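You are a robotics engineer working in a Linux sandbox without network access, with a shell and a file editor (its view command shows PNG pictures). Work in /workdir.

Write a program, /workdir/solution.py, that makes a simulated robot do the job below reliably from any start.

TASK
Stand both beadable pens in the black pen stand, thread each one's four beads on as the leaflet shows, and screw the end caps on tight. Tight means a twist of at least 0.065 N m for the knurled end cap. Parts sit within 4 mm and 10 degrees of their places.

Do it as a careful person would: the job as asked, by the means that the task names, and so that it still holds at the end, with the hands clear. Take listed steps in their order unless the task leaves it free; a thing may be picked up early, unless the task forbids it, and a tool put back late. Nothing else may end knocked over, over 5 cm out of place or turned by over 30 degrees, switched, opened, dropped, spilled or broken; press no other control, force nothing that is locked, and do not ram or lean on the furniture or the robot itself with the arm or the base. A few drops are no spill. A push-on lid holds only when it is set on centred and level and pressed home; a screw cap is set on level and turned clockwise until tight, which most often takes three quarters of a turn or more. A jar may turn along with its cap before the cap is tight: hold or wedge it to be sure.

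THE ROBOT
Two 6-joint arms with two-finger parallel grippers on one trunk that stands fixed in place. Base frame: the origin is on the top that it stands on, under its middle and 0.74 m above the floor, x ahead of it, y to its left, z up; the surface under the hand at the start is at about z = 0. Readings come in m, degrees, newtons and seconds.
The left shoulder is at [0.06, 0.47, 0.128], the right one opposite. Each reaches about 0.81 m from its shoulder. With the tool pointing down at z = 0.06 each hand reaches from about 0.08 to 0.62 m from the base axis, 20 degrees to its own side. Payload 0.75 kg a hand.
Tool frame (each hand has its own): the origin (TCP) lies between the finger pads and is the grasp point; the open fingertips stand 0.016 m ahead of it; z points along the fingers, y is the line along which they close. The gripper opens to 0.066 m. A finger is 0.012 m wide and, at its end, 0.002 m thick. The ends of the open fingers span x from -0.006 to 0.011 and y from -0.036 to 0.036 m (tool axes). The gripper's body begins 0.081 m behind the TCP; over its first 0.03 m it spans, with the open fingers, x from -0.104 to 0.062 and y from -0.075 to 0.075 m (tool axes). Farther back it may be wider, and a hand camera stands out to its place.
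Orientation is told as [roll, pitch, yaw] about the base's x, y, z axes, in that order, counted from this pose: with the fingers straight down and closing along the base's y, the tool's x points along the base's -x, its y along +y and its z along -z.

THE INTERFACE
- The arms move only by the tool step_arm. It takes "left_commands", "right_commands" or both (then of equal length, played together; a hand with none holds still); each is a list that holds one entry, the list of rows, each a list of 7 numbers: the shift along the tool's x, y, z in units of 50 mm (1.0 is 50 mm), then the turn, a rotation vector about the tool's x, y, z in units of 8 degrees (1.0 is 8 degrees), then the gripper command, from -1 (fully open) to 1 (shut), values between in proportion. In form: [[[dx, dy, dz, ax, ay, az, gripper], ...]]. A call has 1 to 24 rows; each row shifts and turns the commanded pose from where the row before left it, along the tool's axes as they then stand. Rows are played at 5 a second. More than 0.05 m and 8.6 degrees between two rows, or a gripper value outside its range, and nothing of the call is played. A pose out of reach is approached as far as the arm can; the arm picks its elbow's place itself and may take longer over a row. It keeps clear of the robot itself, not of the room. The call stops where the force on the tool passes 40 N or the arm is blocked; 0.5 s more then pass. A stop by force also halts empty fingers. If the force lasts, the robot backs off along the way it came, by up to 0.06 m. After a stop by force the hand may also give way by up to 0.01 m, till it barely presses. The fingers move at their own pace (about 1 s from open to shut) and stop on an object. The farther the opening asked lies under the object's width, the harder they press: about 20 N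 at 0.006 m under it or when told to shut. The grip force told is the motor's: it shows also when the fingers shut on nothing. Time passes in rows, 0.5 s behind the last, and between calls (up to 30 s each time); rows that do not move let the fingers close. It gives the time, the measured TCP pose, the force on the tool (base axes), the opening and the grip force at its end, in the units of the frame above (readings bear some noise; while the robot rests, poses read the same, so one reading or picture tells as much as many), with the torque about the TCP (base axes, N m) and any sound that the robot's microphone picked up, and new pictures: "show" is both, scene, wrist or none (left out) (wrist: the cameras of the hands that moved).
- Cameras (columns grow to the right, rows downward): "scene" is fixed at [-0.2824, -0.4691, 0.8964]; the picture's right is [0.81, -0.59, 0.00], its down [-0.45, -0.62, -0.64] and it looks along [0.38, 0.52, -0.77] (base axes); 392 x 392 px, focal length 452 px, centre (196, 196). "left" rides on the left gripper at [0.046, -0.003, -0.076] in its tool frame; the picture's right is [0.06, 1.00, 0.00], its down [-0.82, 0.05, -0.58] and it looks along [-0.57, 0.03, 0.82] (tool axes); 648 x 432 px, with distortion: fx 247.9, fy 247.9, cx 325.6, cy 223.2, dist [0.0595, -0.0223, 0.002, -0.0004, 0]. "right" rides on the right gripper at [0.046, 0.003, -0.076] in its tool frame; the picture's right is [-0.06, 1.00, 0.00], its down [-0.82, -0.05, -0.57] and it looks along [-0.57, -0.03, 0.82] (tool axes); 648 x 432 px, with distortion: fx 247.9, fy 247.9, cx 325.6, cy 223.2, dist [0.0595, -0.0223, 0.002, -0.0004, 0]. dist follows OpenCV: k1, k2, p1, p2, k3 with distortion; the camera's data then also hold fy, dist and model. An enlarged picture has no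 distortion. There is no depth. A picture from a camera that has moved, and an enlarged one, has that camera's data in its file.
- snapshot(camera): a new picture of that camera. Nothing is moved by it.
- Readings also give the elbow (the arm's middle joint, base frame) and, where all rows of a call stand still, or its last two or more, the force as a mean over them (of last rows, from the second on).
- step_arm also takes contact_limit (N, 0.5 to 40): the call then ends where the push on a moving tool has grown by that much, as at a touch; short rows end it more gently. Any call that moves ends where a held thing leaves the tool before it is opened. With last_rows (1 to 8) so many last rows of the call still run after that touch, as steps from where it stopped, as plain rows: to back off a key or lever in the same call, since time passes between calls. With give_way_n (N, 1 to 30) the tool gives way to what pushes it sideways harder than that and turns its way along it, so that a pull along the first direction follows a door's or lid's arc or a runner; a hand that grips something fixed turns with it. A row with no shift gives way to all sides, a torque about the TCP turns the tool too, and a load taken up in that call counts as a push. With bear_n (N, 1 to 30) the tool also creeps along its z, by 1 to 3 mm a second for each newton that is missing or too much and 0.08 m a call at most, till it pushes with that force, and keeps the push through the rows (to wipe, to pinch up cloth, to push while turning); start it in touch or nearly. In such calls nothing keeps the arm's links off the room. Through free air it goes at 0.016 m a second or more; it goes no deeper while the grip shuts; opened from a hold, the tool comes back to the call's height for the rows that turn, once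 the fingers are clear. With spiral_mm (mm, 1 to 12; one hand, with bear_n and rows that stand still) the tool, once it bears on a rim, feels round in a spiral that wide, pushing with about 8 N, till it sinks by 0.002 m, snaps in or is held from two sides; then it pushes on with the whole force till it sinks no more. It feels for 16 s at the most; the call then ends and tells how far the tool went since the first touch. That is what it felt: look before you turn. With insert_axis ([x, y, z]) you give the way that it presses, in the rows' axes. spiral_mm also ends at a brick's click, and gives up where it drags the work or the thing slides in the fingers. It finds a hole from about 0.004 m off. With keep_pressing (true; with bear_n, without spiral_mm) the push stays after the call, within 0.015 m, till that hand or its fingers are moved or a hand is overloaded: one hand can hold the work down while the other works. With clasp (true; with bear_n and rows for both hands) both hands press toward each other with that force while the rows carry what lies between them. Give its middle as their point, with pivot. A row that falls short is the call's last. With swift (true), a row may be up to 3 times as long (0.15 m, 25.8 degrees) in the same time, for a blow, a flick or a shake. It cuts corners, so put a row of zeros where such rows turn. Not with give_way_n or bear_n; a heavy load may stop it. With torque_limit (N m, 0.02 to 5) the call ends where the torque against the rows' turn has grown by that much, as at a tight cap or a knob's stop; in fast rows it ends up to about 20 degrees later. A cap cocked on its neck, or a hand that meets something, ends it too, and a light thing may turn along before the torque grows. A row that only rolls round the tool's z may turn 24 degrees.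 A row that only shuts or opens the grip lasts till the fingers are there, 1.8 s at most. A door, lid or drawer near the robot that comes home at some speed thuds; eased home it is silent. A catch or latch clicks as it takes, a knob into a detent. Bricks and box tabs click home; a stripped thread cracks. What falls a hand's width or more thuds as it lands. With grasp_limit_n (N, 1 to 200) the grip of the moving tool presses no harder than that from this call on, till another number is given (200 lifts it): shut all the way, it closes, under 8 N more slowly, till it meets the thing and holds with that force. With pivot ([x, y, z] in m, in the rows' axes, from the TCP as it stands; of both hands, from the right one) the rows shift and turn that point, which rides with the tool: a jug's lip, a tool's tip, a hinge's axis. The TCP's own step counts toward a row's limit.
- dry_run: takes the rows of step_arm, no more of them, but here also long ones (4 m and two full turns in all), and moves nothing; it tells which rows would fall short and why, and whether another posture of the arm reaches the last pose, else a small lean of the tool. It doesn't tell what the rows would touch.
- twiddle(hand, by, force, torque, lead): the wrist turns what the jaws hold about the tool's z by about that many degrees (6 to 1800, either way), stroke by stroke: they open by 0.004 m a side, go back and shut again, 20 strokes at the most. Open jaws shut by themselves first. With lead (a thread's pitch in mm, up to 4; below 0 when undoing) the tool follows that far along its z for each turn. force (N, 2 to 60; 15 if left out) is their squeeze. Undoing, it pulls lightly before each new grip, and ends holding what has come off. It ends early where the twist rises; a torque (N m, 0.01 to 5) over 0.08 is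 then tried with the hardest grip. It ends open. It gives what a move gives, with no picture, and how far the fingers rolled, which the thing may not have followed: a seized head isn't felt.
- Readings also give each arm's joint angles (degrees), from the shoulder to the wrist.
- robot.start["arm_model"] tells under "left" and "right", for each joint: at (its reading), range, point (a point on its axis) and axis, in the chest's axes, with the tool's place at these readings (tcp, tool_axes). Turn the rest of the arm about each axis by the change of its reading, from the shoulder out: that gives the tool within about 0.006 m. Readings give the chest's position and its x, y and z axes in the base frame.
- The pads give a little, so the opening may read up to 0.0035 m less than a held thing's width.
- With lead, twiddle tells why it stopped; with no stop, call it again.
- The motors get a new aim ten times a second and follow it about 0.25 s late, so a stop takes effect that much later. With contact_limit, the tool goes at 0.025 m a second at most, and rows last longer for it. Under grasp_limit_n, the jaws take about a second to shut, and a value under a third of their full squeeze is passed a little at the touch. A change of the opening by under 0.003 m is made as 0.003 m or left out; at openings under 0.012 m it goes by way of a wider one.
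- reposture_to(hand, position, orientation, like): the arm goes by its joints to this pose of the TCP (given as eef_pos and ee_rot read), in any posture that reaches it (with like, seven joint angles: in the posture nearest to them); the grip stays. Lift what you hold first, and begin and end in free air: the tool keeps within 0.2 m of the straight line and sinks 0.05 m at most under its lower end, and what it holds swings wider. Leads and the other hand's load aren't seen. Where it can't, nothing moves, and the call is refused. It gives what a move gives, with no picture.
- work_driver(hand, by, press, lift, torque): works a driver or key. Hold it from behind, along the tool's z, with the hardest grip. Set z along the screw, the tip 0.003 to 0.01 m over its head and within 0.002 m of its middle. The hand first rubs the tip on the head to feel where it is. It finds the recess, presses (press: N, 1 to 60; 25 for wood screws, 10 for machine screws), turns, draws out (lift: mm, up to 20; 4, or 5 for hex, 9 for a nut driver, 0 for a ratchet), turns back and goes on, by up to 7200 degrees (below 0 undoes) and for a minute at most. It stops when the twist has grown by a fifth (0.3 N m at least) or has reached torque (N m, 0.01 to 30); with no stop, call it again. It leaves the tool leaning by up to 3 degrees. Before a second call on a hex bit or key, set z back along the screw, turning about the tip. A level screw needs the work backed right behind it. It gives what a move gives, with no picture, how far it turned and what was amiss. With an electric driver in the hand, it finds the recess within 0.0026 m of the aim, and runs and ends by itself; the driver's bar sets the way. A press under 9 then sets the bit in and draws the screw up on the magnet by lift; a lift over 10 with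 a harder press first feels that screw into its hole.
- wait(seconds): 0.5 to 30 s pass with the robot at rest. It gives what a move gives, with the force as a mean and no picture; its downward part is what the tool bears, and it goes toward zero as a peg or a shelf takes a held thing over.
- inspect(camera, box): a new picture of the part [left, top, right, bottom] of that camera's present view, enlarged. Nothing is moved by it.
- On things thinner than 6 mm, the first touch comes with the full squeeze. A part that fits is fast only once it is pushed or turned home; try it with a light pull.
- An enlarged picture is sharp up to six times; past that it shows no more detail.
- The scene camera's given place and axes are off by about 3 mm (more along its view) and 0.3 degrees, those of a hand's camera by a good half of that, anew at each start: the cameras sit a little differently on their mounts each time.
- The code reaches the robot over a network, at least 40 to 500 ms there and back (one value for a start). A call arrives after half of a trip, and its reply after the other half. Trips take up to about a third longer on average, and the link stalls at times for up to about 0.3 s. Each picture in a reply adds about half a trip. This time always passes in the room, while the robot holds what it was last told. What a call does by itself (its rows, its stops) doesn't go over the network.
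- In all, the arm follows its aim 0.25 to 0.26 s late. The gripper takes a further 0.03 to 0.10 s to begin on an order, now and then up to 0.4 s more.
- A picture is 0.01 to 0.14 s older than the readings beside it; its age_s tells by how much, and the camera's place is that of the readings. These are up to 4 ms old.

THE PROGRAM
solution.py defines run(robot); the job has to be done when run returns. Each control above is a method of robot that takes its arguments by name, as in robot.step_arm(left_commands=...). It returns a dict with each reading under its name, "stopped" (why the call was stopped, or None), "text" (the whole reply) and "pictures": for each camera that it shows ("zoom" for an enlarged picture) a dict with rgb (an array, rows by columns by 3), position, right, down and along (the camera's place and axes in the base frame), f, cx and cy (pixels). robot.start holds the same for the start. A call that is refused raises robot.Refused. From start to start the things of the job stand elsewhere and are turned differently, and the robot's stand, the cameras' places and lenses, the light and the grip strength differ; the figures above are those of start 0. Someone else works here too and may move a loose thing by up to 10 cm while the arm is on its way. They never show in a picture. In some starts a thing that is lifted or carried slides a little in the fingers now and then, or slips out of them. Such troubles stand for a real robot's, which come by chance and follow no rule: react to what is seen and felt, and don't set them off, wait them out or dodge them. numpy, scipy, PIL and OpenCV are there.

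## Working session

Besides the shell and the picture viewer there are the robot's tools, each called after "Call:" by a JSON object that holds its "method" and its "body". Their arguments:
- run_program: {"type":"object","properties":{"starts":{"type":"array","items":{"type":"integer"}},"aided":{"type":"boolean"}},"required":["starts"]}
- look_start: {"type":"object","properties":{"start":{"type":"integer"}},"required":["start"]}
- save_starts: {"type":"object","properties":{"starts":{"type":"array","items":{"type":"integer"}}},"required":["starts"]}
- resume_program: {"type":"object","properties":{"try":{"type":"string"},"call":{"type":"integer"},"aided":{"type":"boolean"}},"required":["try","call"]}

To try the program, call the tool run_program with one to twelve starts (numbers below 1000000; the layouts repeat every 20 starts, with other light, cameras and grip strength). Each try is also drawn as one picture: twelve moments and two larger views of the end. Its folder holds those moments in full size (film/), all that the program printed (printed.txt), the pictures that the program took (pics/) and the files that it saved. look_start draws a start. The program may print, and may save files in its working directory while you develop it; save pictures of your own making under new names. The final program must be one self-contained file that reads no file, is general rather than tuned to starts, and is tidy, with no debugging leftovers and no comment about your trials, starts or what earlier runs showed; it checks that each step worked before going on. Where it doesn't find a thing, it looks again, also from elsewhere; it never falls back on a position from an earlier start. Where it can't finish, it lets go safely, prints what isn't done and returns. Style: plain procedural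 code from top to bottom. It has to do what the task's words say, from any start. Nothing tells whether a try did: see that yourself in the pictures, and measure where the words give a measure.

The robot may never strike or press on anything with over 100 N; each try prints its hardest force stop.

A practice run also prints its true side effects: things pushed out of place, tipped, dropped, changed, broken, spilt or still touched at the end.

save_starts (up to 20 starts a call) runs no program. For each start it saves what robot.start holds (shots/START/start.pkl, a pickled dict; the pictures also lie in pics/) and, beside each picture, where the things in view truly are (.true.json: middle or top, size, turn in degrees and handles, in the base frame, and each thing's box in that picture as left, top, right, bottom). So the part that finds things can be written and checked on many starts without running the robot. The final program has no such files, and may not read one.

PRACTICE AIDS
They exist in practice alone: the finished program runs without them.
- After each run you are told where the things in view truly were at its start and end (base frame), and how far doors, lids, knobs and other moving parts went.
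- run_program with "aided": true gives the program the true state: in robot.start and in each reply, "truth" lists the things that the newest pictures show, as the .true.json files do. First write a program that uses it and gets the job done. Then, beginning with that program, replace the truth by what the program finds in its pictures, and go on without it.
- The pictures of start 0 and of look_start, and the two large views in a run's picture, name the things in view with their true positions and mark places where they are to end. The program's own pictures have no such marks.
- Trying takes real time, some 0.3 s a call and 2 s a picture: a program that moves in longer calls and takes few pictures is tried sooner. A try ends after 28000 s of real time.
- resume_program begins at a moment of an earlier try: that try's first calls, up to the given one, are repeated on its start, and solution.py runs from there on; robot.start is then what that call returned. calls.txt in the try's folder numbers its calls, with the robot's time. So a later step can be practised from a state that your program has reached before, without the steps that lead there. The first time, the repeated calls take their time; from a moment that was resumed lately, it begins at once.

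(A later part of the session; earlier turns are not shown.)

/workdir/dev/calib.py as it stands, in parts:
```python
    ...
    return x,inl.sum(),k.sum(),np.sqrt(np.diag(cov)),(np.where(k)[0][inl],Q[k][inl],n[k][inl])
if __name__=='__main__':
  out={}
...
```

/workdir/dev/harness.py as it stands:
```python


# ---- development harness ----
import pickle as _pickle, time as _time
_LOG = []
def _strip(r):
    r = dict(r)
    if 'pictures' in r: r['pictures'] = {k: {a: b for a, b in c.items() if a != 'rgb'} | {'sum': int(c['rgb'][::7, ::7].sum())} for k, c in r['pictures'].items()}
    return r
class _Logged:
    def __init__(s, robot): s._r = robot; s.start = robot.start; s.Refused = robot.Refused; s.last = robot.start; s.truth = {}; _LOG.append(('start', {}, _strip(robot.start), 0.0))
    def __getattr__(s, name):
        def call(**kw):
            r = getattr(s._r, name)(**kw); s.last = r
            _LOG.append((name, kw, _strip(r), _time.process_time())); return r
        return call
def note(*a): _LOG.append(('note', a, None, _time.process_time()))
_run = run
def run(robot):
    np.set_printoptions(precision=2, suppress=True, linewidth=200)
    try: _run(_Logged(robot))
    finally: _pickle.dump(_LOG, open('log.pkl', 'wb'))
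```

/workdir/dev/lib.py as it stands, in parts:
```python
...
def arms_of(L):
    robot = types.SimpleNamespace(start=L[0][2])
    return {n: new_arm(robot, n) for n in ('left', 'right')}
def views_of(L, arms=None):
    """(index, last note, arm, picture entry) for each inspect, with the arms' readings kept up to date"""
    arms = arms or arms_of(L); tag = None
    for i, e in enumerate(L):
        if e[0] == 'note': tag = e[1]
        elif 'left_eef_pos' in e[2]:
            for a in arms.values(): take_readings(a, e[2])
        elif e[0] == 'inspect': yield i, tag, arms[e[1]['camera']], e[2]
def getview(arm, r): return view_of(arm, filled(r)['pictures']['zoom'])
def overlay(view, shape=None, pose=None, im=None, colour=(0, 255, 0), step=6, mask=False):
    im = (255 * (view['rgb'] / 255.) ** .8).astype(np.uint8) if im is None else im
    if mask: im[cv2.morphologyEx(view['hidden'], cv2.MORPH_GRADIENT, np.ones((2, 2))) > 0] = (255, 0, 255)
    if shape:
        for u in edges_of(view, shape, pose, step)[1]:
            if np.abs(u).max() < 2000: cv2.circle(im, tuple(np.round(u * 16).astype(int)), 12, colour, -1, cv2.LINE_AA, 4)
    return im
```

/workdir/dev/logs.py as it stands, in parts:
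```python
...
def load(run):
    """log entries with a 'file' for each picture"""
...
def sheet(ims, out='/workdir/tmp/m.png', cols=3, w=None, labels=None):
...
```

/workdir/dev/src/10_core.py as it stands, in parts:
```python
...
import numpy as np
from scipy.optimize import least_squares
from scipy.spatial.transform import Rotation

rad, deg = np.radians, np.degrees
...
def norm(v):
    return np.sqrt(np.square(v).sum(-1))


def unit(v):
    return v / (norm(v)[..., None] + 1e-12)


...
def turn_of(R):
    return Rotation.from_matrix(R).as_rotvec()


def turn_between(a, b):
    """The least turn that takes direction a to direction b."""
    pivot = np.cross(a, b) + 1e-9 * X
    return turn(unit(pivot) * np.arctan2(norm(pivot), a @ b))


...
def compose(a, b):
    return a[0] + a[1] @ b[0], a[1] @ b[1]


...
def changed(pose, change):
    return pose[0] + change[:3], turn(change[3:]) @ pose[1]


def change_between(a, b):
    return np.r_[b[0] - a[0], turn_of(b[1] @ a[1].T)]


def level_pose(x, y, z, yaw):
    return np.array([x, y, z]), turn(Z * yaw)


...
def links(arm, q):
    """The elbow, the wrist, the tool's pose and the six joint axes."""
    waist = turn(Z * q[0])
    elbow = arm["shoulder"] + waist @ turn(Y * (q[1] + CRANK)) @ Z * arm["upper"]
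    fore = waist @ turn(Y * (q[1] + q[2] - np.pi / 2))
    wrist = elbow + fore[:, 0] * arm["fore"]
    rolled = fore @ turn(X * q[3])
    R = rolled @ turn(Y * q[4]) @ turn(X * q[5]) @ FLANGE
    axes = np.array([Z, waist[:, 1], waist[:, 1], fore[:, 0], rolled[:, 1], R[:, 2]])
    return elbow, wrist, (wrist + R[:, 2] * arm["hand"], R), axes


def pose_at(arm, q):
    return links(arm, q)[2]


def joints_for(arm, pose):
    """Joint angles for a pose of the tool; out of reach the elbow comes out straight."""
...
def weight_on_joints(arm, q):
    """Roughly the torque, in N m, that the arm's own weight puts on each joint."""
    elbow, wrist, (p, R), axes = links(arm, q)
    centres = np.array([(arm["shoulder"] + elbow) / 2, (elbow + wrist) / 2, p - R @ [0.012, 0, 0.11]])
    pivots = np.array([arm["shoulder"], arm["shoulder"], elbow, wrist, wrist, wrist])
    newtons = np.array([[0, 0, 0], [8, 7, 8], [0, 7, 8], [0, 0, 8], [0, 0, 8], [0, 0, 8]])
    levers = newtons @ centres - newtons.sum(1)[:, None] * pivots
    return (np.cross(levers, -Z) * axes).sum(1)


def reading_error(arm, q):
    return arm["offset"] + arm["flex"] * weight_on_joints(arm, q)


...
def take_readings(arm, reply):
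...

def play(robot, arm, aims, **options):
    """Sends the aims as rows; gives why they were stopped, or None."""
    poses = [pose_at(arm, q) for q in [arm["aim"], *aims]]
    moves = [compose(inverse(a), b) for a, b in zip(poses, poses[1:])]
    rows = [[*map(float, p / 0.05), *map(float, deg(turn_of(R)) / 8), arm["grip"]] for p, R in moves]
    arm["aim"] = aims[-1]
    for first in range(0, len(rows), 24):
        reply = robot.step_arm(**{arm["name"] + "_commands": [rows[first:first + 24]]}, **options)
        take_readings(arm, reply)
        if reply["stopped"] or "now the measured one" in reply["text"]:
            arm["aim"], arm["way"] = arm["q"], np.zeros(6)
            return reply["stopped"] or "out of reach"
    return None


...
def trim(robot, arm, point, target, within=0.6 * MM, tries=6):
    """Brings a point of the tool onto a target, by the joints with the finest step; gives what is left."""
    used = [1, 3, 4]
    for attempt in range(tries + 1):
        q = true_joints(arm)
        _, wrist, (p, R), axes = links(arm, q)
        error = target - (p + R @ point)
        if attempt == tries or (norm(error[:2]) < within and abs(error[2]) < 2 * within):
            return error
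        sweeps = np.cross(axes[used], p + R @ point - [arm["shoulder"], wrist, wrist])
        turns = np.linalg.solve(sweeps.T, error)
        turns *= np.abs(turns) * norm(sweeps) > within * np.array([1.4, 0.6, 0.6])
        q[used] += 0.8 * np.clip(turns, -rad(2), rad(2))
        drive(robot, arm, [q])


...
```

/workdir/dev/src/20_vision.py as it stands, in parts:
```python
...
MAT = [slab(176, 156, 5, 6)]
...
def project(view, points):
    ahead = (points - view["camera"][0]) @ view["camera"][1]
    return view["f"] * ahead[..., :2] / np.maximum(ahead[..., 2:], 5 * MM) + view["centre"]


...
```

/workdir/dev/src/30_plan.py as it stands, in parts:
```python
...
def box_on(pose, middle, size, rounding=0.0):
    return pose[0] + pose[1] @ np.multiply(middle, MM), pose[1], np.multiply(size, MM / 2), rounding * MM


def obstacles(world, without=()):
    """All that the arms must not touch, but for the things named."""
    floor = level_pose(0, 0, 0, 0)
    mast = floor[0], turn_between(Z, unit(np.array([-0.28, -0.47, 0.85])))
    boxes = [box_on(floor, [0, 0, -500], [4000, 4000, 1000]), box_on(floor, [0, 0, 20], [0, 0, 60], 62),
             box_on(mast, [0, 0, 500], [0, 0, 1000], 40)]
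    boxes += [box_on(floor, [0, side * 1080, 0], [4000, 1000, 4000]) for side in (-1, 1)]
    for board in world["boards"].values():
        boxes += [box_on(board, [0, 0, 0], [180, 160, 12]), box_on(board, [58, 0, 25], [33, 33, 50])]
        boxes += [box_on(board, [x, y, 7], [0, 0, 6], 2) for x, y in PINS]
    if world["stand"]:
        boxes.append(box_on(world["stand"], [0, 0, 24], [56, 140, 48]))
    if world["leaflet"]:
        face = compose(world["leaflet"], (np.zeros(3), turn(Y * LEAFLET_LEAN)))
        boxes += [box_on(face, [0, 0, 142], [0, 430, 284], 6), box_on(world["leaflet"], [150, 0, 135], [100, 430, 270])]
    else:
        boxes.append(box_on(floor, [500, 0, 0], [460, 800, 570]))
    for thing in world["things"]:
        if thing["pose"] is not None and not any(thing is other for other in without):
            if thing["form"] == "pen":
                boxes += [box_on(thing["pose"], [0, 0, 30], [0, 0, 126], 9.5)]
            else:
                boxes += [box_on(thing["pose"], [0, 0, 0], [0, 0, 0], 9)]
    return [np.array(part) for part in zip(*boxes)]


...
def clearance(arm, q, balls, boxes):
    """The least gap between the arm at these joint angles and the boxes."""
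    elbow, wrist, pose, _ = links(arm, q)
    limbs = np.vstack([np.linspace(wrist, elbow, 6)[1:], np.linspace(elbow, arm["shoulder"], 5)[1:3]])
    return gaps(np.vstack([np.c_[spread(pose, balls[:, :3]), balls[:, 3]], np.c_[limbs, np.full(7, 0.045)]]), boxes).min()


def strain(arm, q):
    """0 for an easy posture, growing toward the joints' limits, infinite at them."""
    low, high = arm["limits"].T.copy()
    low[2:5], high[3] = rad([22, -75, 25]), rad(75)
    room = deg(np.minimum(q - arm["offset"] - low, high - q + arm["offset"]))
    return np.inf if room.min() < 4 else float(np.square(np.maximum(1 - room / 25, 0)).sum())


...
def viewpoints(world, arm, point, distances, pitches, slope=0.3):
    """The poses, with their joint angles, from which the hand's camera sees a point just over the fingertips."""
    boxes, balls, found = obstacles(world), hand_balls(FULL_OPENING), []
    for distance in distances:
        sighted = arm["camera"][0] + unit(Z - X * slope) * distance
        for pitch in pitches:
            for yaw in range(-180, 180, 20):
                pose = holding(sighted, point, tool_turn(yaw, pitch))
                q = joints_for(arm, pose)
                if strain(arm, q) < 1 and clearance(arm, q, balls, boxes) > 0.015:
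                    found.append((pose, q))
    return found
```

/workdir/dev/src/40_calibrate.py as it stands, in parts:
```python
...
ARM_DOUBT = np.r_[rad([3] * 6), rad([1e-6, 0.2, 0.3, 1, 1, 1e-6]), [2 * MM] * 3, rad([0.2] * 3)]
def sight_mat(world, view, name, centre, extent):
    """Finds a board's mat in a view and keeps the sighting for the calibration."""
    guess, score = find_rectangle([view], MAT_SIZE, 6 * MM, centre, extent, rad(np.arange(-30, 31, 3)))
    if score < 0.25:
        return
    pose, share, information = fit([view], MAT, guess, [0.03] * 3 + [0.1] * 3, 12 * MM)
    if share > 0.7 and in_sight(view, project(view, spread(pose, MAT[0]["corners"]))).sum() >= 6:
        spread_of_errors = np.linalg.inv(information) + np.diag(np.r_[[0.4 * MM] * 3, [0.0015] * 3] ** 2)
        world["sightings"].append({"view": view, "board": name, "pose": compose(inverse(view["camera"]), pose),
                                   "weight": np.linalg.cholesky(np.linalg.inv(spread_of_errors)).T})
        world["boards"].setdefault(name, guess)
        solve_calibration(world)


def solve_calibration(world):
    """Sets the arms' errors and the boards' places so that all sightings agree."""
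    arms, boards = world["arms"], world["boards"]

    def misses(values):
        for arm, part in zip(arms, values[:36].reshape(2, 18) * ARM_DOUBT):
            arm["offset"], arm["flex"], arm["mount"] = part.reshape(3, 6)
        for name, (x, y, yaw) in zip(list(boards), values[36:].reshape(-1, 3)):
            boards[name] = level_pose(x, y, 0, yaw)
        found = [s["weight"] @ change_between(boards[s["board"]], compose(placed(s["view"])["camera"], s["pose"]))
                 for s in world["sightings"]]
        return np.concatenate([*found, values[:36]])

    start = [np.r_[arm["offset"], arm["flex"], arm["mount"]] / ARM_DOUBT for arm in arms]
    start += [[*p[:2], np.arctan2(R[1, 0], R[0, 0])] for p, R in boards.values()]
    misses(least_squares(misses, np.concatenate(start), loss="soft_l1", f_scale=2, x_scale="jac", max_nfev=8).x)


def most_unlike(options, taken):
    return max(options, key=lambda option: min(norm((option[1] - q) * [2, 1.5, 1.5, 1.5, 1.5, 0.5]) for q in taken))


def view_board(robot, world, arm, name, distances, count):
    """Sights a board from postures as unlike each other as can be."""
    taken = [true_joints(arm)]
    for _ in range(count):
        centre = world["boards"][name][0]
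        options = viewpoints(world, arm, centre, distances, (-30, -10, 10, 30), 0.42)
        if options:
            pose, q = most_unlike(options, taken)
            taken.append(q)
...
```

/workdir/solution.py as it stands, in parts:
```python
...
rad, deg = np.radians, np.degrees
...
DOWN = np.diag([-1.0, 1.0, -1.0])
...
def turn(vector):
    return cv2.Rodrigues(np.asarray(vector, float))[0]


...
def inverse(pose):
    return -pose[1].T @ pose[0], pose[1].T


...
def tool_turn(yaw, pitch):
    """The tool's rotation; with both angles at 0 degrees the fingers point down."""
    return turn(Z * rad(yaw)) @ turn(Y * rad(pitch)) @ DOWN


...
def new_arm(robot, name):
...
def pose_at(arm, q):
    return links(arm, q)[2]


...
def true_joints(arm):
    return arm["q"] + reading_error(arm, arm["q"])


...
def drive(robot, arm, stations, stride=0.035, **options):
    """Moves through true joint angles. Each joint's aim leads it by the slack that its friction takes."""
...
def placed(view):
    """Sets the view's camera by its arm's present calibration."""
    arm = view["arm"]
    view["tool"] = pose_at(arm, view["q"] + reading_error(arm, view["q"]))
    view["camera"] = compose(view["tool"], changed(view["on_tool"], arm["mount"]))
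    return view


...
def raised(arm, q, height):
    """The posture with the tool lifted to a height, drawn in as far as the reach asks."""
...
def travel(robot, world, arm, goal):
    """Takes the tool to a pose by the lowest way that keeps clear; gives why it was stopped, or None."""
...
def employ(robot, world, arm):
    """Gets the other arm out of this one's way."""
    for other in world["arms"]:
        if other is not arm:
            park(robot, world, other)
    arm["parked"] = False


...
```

```bash
cd /workdir/dev; cat > an_cal.py <<'E'
from lib import *
import time
def calibrate_log(L, verbose=False, ims=None):
    arms=arms_of(L); world={"arms":list(arms.values()),"boards":{},"sightings":[]}
    known=[e[1][1] for e in L if e[0]=='note' and e[1][0]=='known'][0]
    B={'left':known['bead boardTrue']['centre'],'right':known['bead boardFalse']['centre']}
    for i,tag,arm,r in views_of(L,arms):
        if tag[0] in('first','cal'):
            v=getview(arm,r); n=len(world['sightings'])
            name=arm['name'] if tag[0]=='first' else min(B,key=lambda k:norm(project(v,np.array(B[k]))-[324,216]))
            c=world['boards'][name][0] if name in world['boards'] else np.array([0.2,-0.04+0.19*arm['side'],0])
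            sight_mat(world,v,name,c,(0.12,0.12) if name in world['boards'] else (0.36,0.24))
            ok=len(world['sightings'])>n
            if ims is not None: ims.append((overlay(v,MAT,compose(v['camera'],world['sightings'][-1]['pose']) if ok else world['boards'].get(name,level_pose(*c,0)),colour=(0,255,0) if ok else (255,0,0)),f'{i} {arm["name"]} {name}'))
    return world,arms,known,B
if __name__=='__main__':
    L=load(sys.argv[1]); ims=[]; print('cpu',L[-1][3]); t=time.time()
    world,arms,known,B=calibrate_log(L,ims=ims); print(time.time()-t)
    for s in world['sightings']:
        d=change_between(world['boards'][s['board']],compose(s['view']['camera'],s['pose']))
        print(s['view']['arm']['name'][0],s['board'][0],deg(s['view']['q']).round(),d[:3]*1000,deg(d[3:]),norm(s['weight']@d).round(1))
    for a in arms.values(): print(deg(a['offset']),deg(a['flex']),a['mount'][:3]*1000,deg(a['mount'][3:]))
    print([(b[0]*1000,deg(turn_of(b[1]))[2]) for b in world['boards'].values()])
    sheet([i[0] for i in ims],cols=6,w=230,labels=[i[1] for i in ims])
E
python3 an_cal.py 017_start14
```

```text
cpu 23.49945416
20.191707372665405
l l [-71.  -1.  68. -10. 115. -75.] [ 0.54 -0.03 -1.82] [ 0.68  0.39 -0.04] 1.7
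l l [-71.  -1.  68. -10. 115. -75.] [ 0.08 -0.   -0.28] [ 0.1   0.11 -0.12] 1.4
l l [-162.  -38.  129.   30.  104. -119.] [ 0.42  1.49 -1.03] [-0.86 -0.2   0.36] 8.1
l l [-94. -12. 101.  33.  92.  87.] [-0.07  0.3  -0.21] [-0.27 -0.24 -0.21] 2.1
l l [-113.   11.   79.   28.  106.  -79.] [-0.19 -0.17  0.5 ] [-0.39  0.11 -0.07] 2.0
r r [ 60. -17.  86.  -1. 122.  -1.] [ 0.42  1.05 -2.8 ] [-0.76  0.04 -0.06] 2.8
r r [ 60. -17.  86.  -1. 122.  -1.] [ 0.07  0.3  -0.48] [-0.59  0.25  0.03] 3.1
r r [ -22.  -54.  145.   31.   94. -100.] [-0.08 -0.3   0.08] [ 0.26 -0.12 -0.  ] 2.4
r r [ 94.  15.  60.  -8. 115. 130.] [-0.09 -0.25 -0.29] [ 0.12  0.17 -0.12] 1.9
r r [ 91. -16. 105. -28.  93. -88.] [ 0.11  0.44 -0.46] [ 0.07 -0.27  0.01] 1.6
r l [ 70.  38.  24.   7. 109. -28.] [-0.21  0.16 -0.82] [ 0.53 -0.06  0.09] 3.4
r l [ 48. -10. 101.  26.  70. -54.] [-0.26  0.53 -0.89] [ 0.3  -0.05  0.07] 2.7
r l [ 94.   1. 101. -19.  57.  43.] [ 0.17 -0.62  0.47] [0.14 0.38 0.09] 3.2
r r [  51.   40.   54.    9.  115. -164.] [0.17 0.27 0.77] [-0.02 -0.21  0.07] 1.4
r r [ 88. -13. 120. -29.  77. -83.] [-0.25  0.01 -0.06] [ 0.09 -0.36 -0.04] 1.4
r r [ 62. -10. 111.   4.  70. 163.] [0.48 0.   0.49] [0.54 0.04 0.  ] 2.6
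r r [  11.  -27.  142.   35.   68. -100.] [-0.39 -0.92  1.05] [ 0.13 -0.3  -0.15] 3.1
[ 1.   -0.07  0.47 -3.44  1.83  0.58] [-0.   -0.07 -0.16 -0.22 -1.09 -0.  ] [ 0.44 -0.65  1.33] [0.01 0.34 0.01]
[ 1.5  -0.21  0.26 -1.76 -0.7  -0.8 ] [ 0.    0.03 -0.07  0.36  0.03 -0.  ] [-0.67  0.11 -2.55] [-0.05  0.43 -0.  ]
[(array([193.88, 183.05,   0.  ]), np.float64(0.6475531397433537)), (array([ 198.91, -195.13,    0.  ]), np.float64(0.664629725534719))]
```

View /workdir/tmp/m.png

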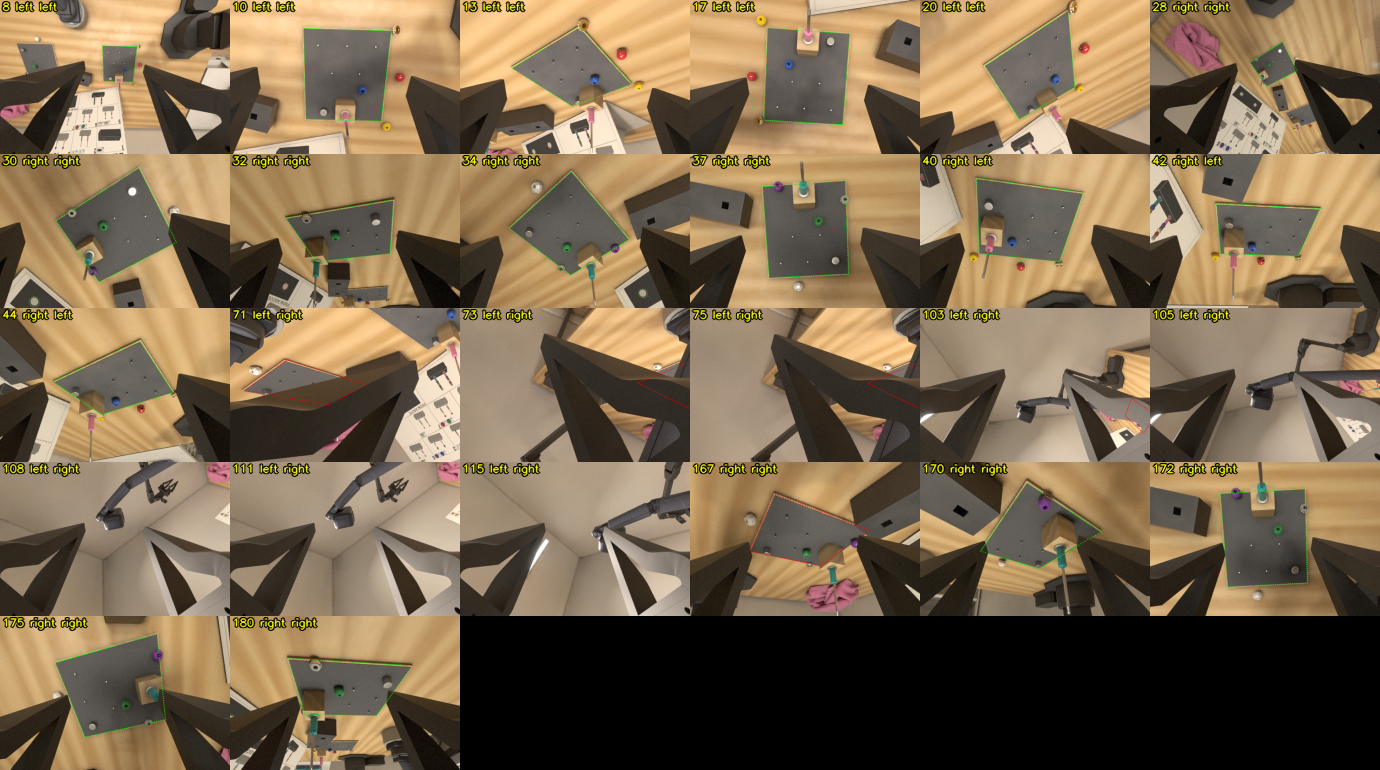

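```bash
cd /workdir/dev; python3 - <<'E'
from lib import *
L=load('017_start14')
for i,e in enumerate(L[:80]):
    if e[0]=='step_arm' and 'left_commands' in e[1] and i>15:
        r=e[2]; print(i,len(e[1]['left_commands'][0]),r['clock'],r['left_eef_pos'],r['left_joint angles'],r['stopped'],[l for l in r['text'].split('\n') if not l.startswith(('left_','right_','chest','clock','left joints'))])
E
```

```text
16 1 17.4 [0.151, 0.1702, 0.2723] [93.6, -12.0, 0.0, 101.0, -33.3, 91.5, -87.3] None []
18 24 22.1 [0.0172, 0.0932, 0.2442] [110.3, 11.3, 0.0, 77.8, -27.9, 105.0, 60.8] None ["left hand out of reach, approached as far as the arm can: row 18 (row 18: the arm would meet the robot's body; short by 0.006 m and 5.0 degrees)"]
19 2 23.1 [0.002, 0.1031, 0.2385] [112.9, 11.2, 0.0, 79.3, -27.7, 105.8, 78.5] None []
21 3 24.7 [-0.0036, 0.0982, 0.2564] [113.1, 11.7, 0.0, 74.7, -27.4, 108.1, 77.7] None ["left hand out of reach, approached as far as the arm can: row 1 (row 1: the arm would meet the robot's body; short by 0.012 m and 1.0 degrees)"]
22 21 25.4 [-0.0039, 0.0982, 0.2566] [113.1, 11.7, 0.0, 74.6, -27.4, 108.2, 77.7] None ["left hand out of reach, approached as far as the arm can: row 1 (row 1: the arm would meet the robot's body; short by 0.04 m and 3.0 degrees)"]
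23 12 28.2 [0.0196, 0.3132, 0.309] [140.5, -23.0, 0.0, 108.9, -35.9, 125.4, 112.7] None ['left hand out of reach, approached as far as the arm can: row 11 (row 11: joint 5 at its end (1 is at the shoulder); short by 0.011 m and 4.0 degrees)']
69 24 71.7 [0.0195, 0.3136, 0.308] [140.8, -22.8, 0.0, 109.3, -36.0, 125.5, 112.1] None ['left hand out of reach, approached as far as the arm can: row 1 (row 1: joint 5 at its end (1 is at the shoulder); short by 0.016 m and 5.0 degrees)']
70 2 72.7 [-0.0165, 0.2879, 0.3036] [140.8, -17.7, 0.0, 103.1, -32.6, 120.7, 99.6] None []
72 18 76.1 [-0.3098, 0.1044, 0.4208] [137.6, 29.1, 0.0, 13.7, -6.1, 100.8, 56.2] None ['left hand out of reach, approached as far as the arm can: row 13 (row 13: the arm is stretched; short by 0.033 m and 6.0 degrees)']
74 18 77.1 [-0.3101, 0.1047, 0.4217] [137.7, 29.2, 0.0, 13.5, -6.1, 100.8, 56.2] None ['left hand out of reach, approached as far as the arm can: row 1 (row 1: the arm is stretched; short by 0.033 m and 5.0 degrees)']
76 20 78.1 [-0.315, 0.0999, 0.4083] [137.7, 30.0, 0.0, 14.7, -6.1, 100.4, 55.9] None ['left hand out of reach, approached as far as the arm can: row 1 (row 1: the arm is stretched; short by 0.038 m and 4.0 degrees)']
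79 18 79.2 [-0.297, 0.0865, 0.4232] [135.8, 28.5, 0.0, 15.1, -7.5, 98.8, 54.8] None ['left hand out of reach, approached as far as the arm can: row 1 (row 1: the arm is stretched; short by 0.011 m and 1.0 degrees)']
```

```bash
cd /workdir/dev; cat > exp18.py <<'E'

import re
def rows_for(arm, poses):
    poses = [pose_at(arm, arm['aim']), *poses]
    moves = [compose(inverse(a), b) for a, b in zip(poses, poses[1:])]
    return [[*map(float, p / 0.05), *map(float, deg(turn_of(R)) / 8), -1.0] for p, R in moves]
def run(robot):
    world = {"arms": [new_arm(robot, n) for n in ("left", "right")], "boards": {}, "stand": None, "leaflet": None, "things": [], "sightings": []}
    for arm in world['arms']:
        drive(robot, arm, [raised(arm, true_joints(arm), 0.32)])
    shown = 0
    for arm in world['arms']:
        employ(robot, world, arm)
        travel(robot, world, arm, (np.array([0.17, 0.22 * arm['side'], 0.25]), tool_turn(-70 * arm['side'], 0)))
        for z in (0.02, 0.1, 0.17, 0.25):
            for az in (0, 45, 90, 120):
                for dyaw in (0, 90, 170):
                    d = turn(Z * rad(az * arm['side'])) @ X
                    yaw = az * arm['side'] + 180 * -arm['side'] + dyaw * arm['side']
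                    R = tool_turn(yaw, 0); radii = np.linspace(0.23, 0.02, 22)
                    poses = [(np.array([0.17, 0.2 * arm['side'], z]), R)] + [(d * r + Z * z, R) for r in radii]
                    try: text = robot.dry_run(**{arm['name'] + '_commands': [rows_for(arm, poses)]})['text']
                    except robot.Refused as e: text = 'refused ' + str(e)
                    note('dry', arm['name'], z, az, dyaw, poses, text)
                    if shown < 2: print(text[:500]); shown += 1
    arm = world['arms'][1]
    p = arm['read'][0]
    r = robot.reposture_to(hand='right', position=[float(v) for v in p], orientation=[float(v) for v in Rotation.from_matrix(arm['read'][1] @ DOWN).as_euler('xyz', degrees=True)])
    print(p, r['right_eef_pos'], r['clock'], r['text'][-200:], pose_at(arm, arm['aim'])[0] * 1000)
E
cat src/*.py exp18.py harness.py > ../solution.py
```

```text
(no output)
```

Call:
{"method": "run_program", "body": {"starts": [9], "aided": true}}

```text
start 9: the program ran to its end; ended at 34 s after 111 calls; force stops 0; side effects: none; picture: runs/018_start9/film.png
truly, at the start (base frame, m): black pen stand middle [0.177, 0.004, 0.024], turned -99.0 degrees; pink beadable pen middle [0.208, 0.185, 0.078], turned -90.0 degrees; red round bead middle [0.13, 0.26, 0.014], turned -173.0 degrees; teal beadable pen middle [0.208, -0.195, 0.078], turned -90.0 degrees; pink t-shirt middle [0.412, -0.461, 0.026], its own corners (two of the hem, then the upper outer ends) [[0.43, -0.468, 0.001], [0.396, -0.41, 0.001], [0.374, -0.374, 0.005], [0.479, -0.534, 0.001]], the middle of its top edge [0.411, -0.346, 0.001], 24% lying open; bead board middle [0.15, -0.195, 0.025], turned -90.0 degrees; bead board middle [0.15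, 0.185, 0.025], turned -90.0 degrees
truly, at the end (base frame, m): black pen stand middle [0.177, 0.004, 0.024], turned -99.0 degrees; pink beadable pen middle [0.208, 0.185, 0.078], turned -90.0 degrees; purple round bead middle [0.234, -0.264, 0.014], turned -78.0 degrees; gold spacer bead middle [0.172, 0.239, 0.01], turned -132.0 degrees; white faceted bead middle [0.173, -0.18, 0.013], turned 130.0 degrees; red round bead middle [0.13, 0.26, 0.014], turned -173.0 degrees; teal beadable pen middle [0.208, -0.195, 0.078], turned -90.0 degrees; blue round bead middle [0.133, 0.199, 0.014], turned -172.0 degrees; yellow faceted bead middle [0.229, 0.274, 0.007], turned 164.0 degrees; silver spacer bead middle [0.12, -0.28, 0.007], turned 171.0 degrees; green round bead middle [0.2, -0.12, 0.014], turned -146.0 degrees; knurled end cap middle [0.228, 0.121, 0.013], turned 112.0 degrees; knurled end cap middle [0.051, -0.249, 0.007], turned -111.0 degrees; bead board middle [0.15, -0.195, 0.025], turned -90.0 degrees; beaded pens leaflet middle [0.427, 0.043, 0.133], turned -102.0 degrees; pink t-shirt middle [0.412, -0.461, 0.026], its own corners (two of the hem, then the upper outer ends) [[0.43, -0.468, 0.001], [0.396, -0.41, 0.001], [0.374, -0.374, 0.005], [0.479, -0.534, 0.001]], the middle of its top edge [0.411, -0.346, 0.001], 24% lying open
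left hand would fall short: row 14, 15, 16, 17, 18, 19, 20, 21, 22, 23 (row 14: the arm would meet the robot's body; short by 0.01 m and 0.0 degrees; no clear posture reaches the last pose from here)
left hand would fall short: row 16, 17, 18, 19, 20, 21, 22, 23 (row 16: the arm would meet the robot's body; short by 0.013 m and 0.0 degrees; no clear posture reaches the last pose from here)
[ 0.17 -0.22  0.25] [0.17, -0.2224, 0.2493] 34.3 right_joint angles: [66.0, -16.4, 0.0, 103.2, 0.1, 93.5, -3.9]
right_elbow: [0.0489, -0.4949, 0.4331]
chest position: [0.0, -0.0, 0.128]
chest axes: [[1.0, 0.0, 0.0], [0.0, 1.0, 0.0], [0.0, 0.0, 1.0]] [ 169.25 -223.2   252.83]
```

```bash
cd /workdir/dev; python3 - <<'E'
from lib import *
import re
L=load('018_start9'); T={}
for e in L:
    if e[0]=='note':
        _,n,z,az,dy,poses,text=e[1]
        m=re.search(r'\(row (\d+): ([^;]*); short by ([\d.]+)',text)
        if m: k=int(m[1]); s=f"{norm(poses[k-1][0][:2])*1000:4.0f}{'b' if 'body' in m[2] else '?'}"
        else: s='  ok ' if 'refused' not in text else ' ref '
        T.setdefault((n,z),[]).append(s)
for k,v in T.items(): print(k,' | '.join(' '.join(v[i:i+3]) for i in range(0,12,3)))
E
```

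```text
('left', 0.02)  110b   90b   70b |  120b  100b   80b |  130b  100b  230? |  130b  100b  230?
('left', 0.1)   90b   60b   40b |   90b   70b   50b |  110b   80b  230? |  140b  100b  230?
('left', 0.17)   60b   40b   20b |   60b   40b   ok  |   40b   70b  230? |   70b   90b  230?
('left', 0.25)   40b   ok    ok  |   ok    ok    ok  |   40b   20b  230? |   80b   60b  230?
('right', 0.02)  110b   90b   70b |  120b  100b   80b |  130b  100b  230? |  130b  100b  230?
('right', 0.1)   90b   60b   40b |   90b   70b   50b |  110b   80b  230? |  140b  100b  230?
('right', 0.17)   60b   40b   20b |   60b   40b   ok  |   40b   60b  230? |   70b   90b  230?
('right', 0.25)   40b   ok    ok  |   ok    ok    ok  |   40b   ok   230? |   80b   60b  230?
```

```bash
cd /workdir
cd dev; python3 - <<'E'
s=open('src/10_core.py').read()
s=s.replace('''"now the measured one" in reply["text"]''','''"out of reach" in reply["text"]''')
s=s.replace('''    """The elbow, the wrist, the tool's pose and the six joint axes."""''','''    """The tool's pose, and for each joint a point on its axis and that axis."""''')
s=s.replace('''    return elbow, wrist, (wrist + R[:, 2] * arm["hand"], R), axes''','''    pivots = np.array([arm["shoulder"], arm["shoulder"], elbow, wrist, wrist, wrist])
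    return (wrist + R[:, 2] * arm["hand"], R), pivots, axes''')
s=s.replace("return links(arm, q)[2]","return links(arm, q)[0]")
s=s.replace('''    elbow, wrist, (p, R), axes = links(arm, q)
    centres = np.array([(arm["shoulder"] + elbow) / 2, (elbow + wrist) / 2, p - R @ [0.012, 0, 0.11]])
    pivots = np.array([arm["shoulder"], arm["shoulder"], elbow, wrist, wrist, wrist])
''','''    (p, R), pivots, axes = links(arm, q)
    centres = np.array([pivots[1:3].mean(0), pivots[2:4].mean(0), p - R @ [0.012, 0, 0.11]])
''')
s=s.replace('''        _, wrist, (p, R), axes = links(arm, q)
''','''        (p, R), pivots, axes = links(arm, q)
''').replace('p + R @ point - [arm["shoulder"], wrist, wrist])','p + R @ point - pivots[used])')
open('src/10_core.py','w').write(s)
s=open('src/30_plan.py').read()
s=s.replace('''    elbow, wrist, pose, _ = links(arm, q)
    limbs = np.vstack([np.linspace(wrist, elbow, 6)[1:], np.linspace(elbow, arm["shoulder"], 5)[1:3]])''','''    pose, (_, shoulder, elbow, wrist, _, _), _ = links(arm, q)
    limbs = np.vstack([np.linspace(wrist, elbow, 6)[1:], np.linspace(elbow, shoulder, 5)[1:3]])''')
s=s.replace('''    mast = floor[0], turn_between(Z, unit(np.array([-0.28, -0.47, 0.85])))''','''    mast = X * 0.02, turn(Y * rad(-18))''')
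s=s.replace("box_on(floor, [0, 0, 20], [0, 0, 60], 62),","box_on(floor, [0, 0, 10], [0, 0, 40], 56),").replace("[0, 0, 1000], 40)]","[0, 0, 1000], 34)]")
s=s.replace('''                if strain(arm, q) < 1 and clearance''','''                if strain(arm, q) < 0.7 and -40 < -arm["side"] * deg(q[0]) < 115 and clearance''')
open('src/30_plan.py','w').write(s)
s=open('src/40_calibrate.py').read()
a=s.index('def solve_calibration'); b=s.index('def most_unlike')
s=s[:a]+'''def solve_calibration(world):
    """Sets the arms' errors and the boards' places so that all sightings agree."""
    arms, boards = world["arms"], world["boards"]
    for _ in range(4):
        errors = np.concatenate([arm[key] for arm in arms for key in ("offset", "flex", "mount")])
        rows = [np.eye(36, 36 + 3 * len(boards)) / np.tile(ARM_DOUBT, 2)[:, None]]
        misses = [errors / np.tile(ARM_DOUBT, 2)]
        for sighting in world["sightings"]:
            view, name = placed(sighting["view"]), sighting["board"]
            arm, seen = view["arm"], compose(view["camera"], sighting["pose"])
            (_, R), pivots, axes = links(arm, view["q"] + reading_error(arm, view["q"]))
            by_joints = np.c_[np.cross(axes, seen[0] - pivots), axes].T * (name is not None)
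            by_mount = np.block([[R, np.cross(R.T, seen[0] - view["camera"][0]).T], [0 * R, R]])
            row = np.zeros((6, rows[0].shape[1]))
            first = 18 * (arm is arms[1])
            row[:, first:first + 18] = np.c_[by_joints, by_joints * weight_on_joints(arm, view["q"]), by_mount]
            if name is not None:
                row[[0, 1, 5], 36 + 3 * list(boards).index(name) + np.arange(3)] = -1
            miss = sighting["weight"] @ change_between(boards.get(name, view["tool"]), seen)
            trust = (1 + miss @ miss / 16) ** -0.25
            rows.append(trust * sighting["weight"] @ row)
            misses.append(trust * miss)
        step = -np.linalg.lstsq(np.vstack(rows), np.concatenate(misses), rcond=1e-12)[0]
        for arm, values in zip(arms, (errors + step[:36]).reshape(2, 3, 6)):
            arm["offset"], arm["flex"], arm["mount"] = values
        for name, (x, y, yaw) in zip(list(boards), step[36:].reshape(-1, 3)):
            boards[name] = changed(boards[name], np.array([x, y, 0, 0, 0, yaw]))


'''+s[b:]
open('src/40_calibrate.py','w').write(s)
s=open('src/10_core.py').read().replace("from scipy.optimize import least_squares\n","");open('src/10_core.py','w').write(s)
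E
python3 an_cal.py 017_start14 | sed -n '1,2p;20,30p'
cat > an_lag.py <<'E'
from lib import *
def lags(L):
    arms=arms_of(L); out={n:[] for n in arms}; cmd={n:a['read'] for n,a in arms.items()}
    for e in L:
        if e[0]=='step_arm':
            for n,a in arms.items():
                q0=a['q']; take_readings(a,e[2])
                if n+'_commands' in e[1]:
                    for row in e[1][n+'_commands'][0]: cmd[n]=compose(cmd[n],(np.array(row[:3])*.05,turn(rad(np.array(row[3:6])*8))))
                    if e[2]['stopped'] or 'out of reach' in e[2]['text']: cmd[n]=a['read']; continue
                    out[n].append((deg(a['q']-q0),deg(joints_for(a,cmd[n])-a['q']),weight_on_joints(a,a['q'])))
    return out
if __name__=='__main__':
  for run in sys.argv[1:]:
    for n,o in lags(load(run)).items():
        D,E,W=(np.array(x) for x in zip(*o)); s=''
        for j in range(6):
            k=np.abs(D[:,j])>2
            A=np.c_[np.sign(D[k,j]),np.ones(k.sum()),W[k,j]*(j in(1,2,3,4))]; c=np.linalg.lstsq(A,E[k,j],rcond=None)[0]
            s+=f'| {c[0]:.2f} {c[1]:5.2f} {c[2]:5.2f} ~{(E[k,j]-A@c).std():.2f}'
        print(run[4:],n[0],s)
E
python3 an_lag.py 017_start14 016_start1 2>&1 | head -3; cat src/*.py exp17.py harness.py > ../solution.py
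```

```text
cpu 23.49945416
2.7266976833343506
[ 1.    0.27  0.2  -3.34  1.97  0.62] [-0.   -0.23 -0.15 -0.26 -1.21 -0.  ] [-0.07 -0.29  3.81] [0.07 0.33 0.01]
[ 1.36 -0.28  0.38 -1.76 -0.7  -0.87] [ 0.    0.04 -0.09  0.4   0.1   0.  ] [-0.56 -0.04 -2.67] [-0.05  0.41 -0.  ]
[(array([195.32, 182.2 ,   0.  ]), np.float64(0.5777229396025024)), (array([ 199.45, -195.66,    0.  ]), np.float64(0.5935423854636553))]
start14 l | -0.07  0.25  0.00 ~0.61| 0.67  0.21 -0.06 ~0.45| 0.61  1.82 -0.75 ~0.38| 0.21 -0.45 -1.19 ~0.48| 0.15 -0.12 -0.17 ~0.39| 0.53  0.42  0.00 ~0.75
start14 r | 0.16 -0.43  0.00 ~0.29| 0.55  0.68 -0.26 ~0.36| 0.38  1.01 -0.25 ~0.62| 0.17  0.67  0.45 ~0.31| 0.15 -0.25 -0.41 ~0.43| 0.44 -0.30  0.00 ~0.35
start1 l | 0.22  0.16  0.00 ~0.15| 0.69  0.94 -0.12 ~0.23| 0.70 -3.42  0.81 ~0.33| -0.42  0.41  0.01 ~0.00| 0.25  0.45 -1.57 ~0.24| 0.36  0.04  0.00 ~0.17
```

```bash
cd /workdir/dev; python3 - <<'E'
s=open('src/10_core.py').read()
s=s.replace('''def play(robot''','''def fix_aim(robot, arm):
    """Rows count from the commanded pose, which no reading tells; this makes it the pose that was read at the start."""
    name = arm["name"]
    take_readings(arm, robot.reposture_to(hand=name, position=robot.start[name + "_eef_pos"],
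                                          orientation=robot.start[name + "_ee_rot"],
                                          like=robot.start[name + "_joint angles"]))


def play(robot''')
open('src/10_core.py','w').write(s)
s=open('exp17.py').read()
s=s.replace("        drive(robot, arm, [raised(","        fix_aim(robot, arm); drive(robot, arm, [raised(")
open('exp17.py','w').write(s)
E
cat src/*.py exp17.py harness.py > ../solution.py
```

```text
(no output)
```

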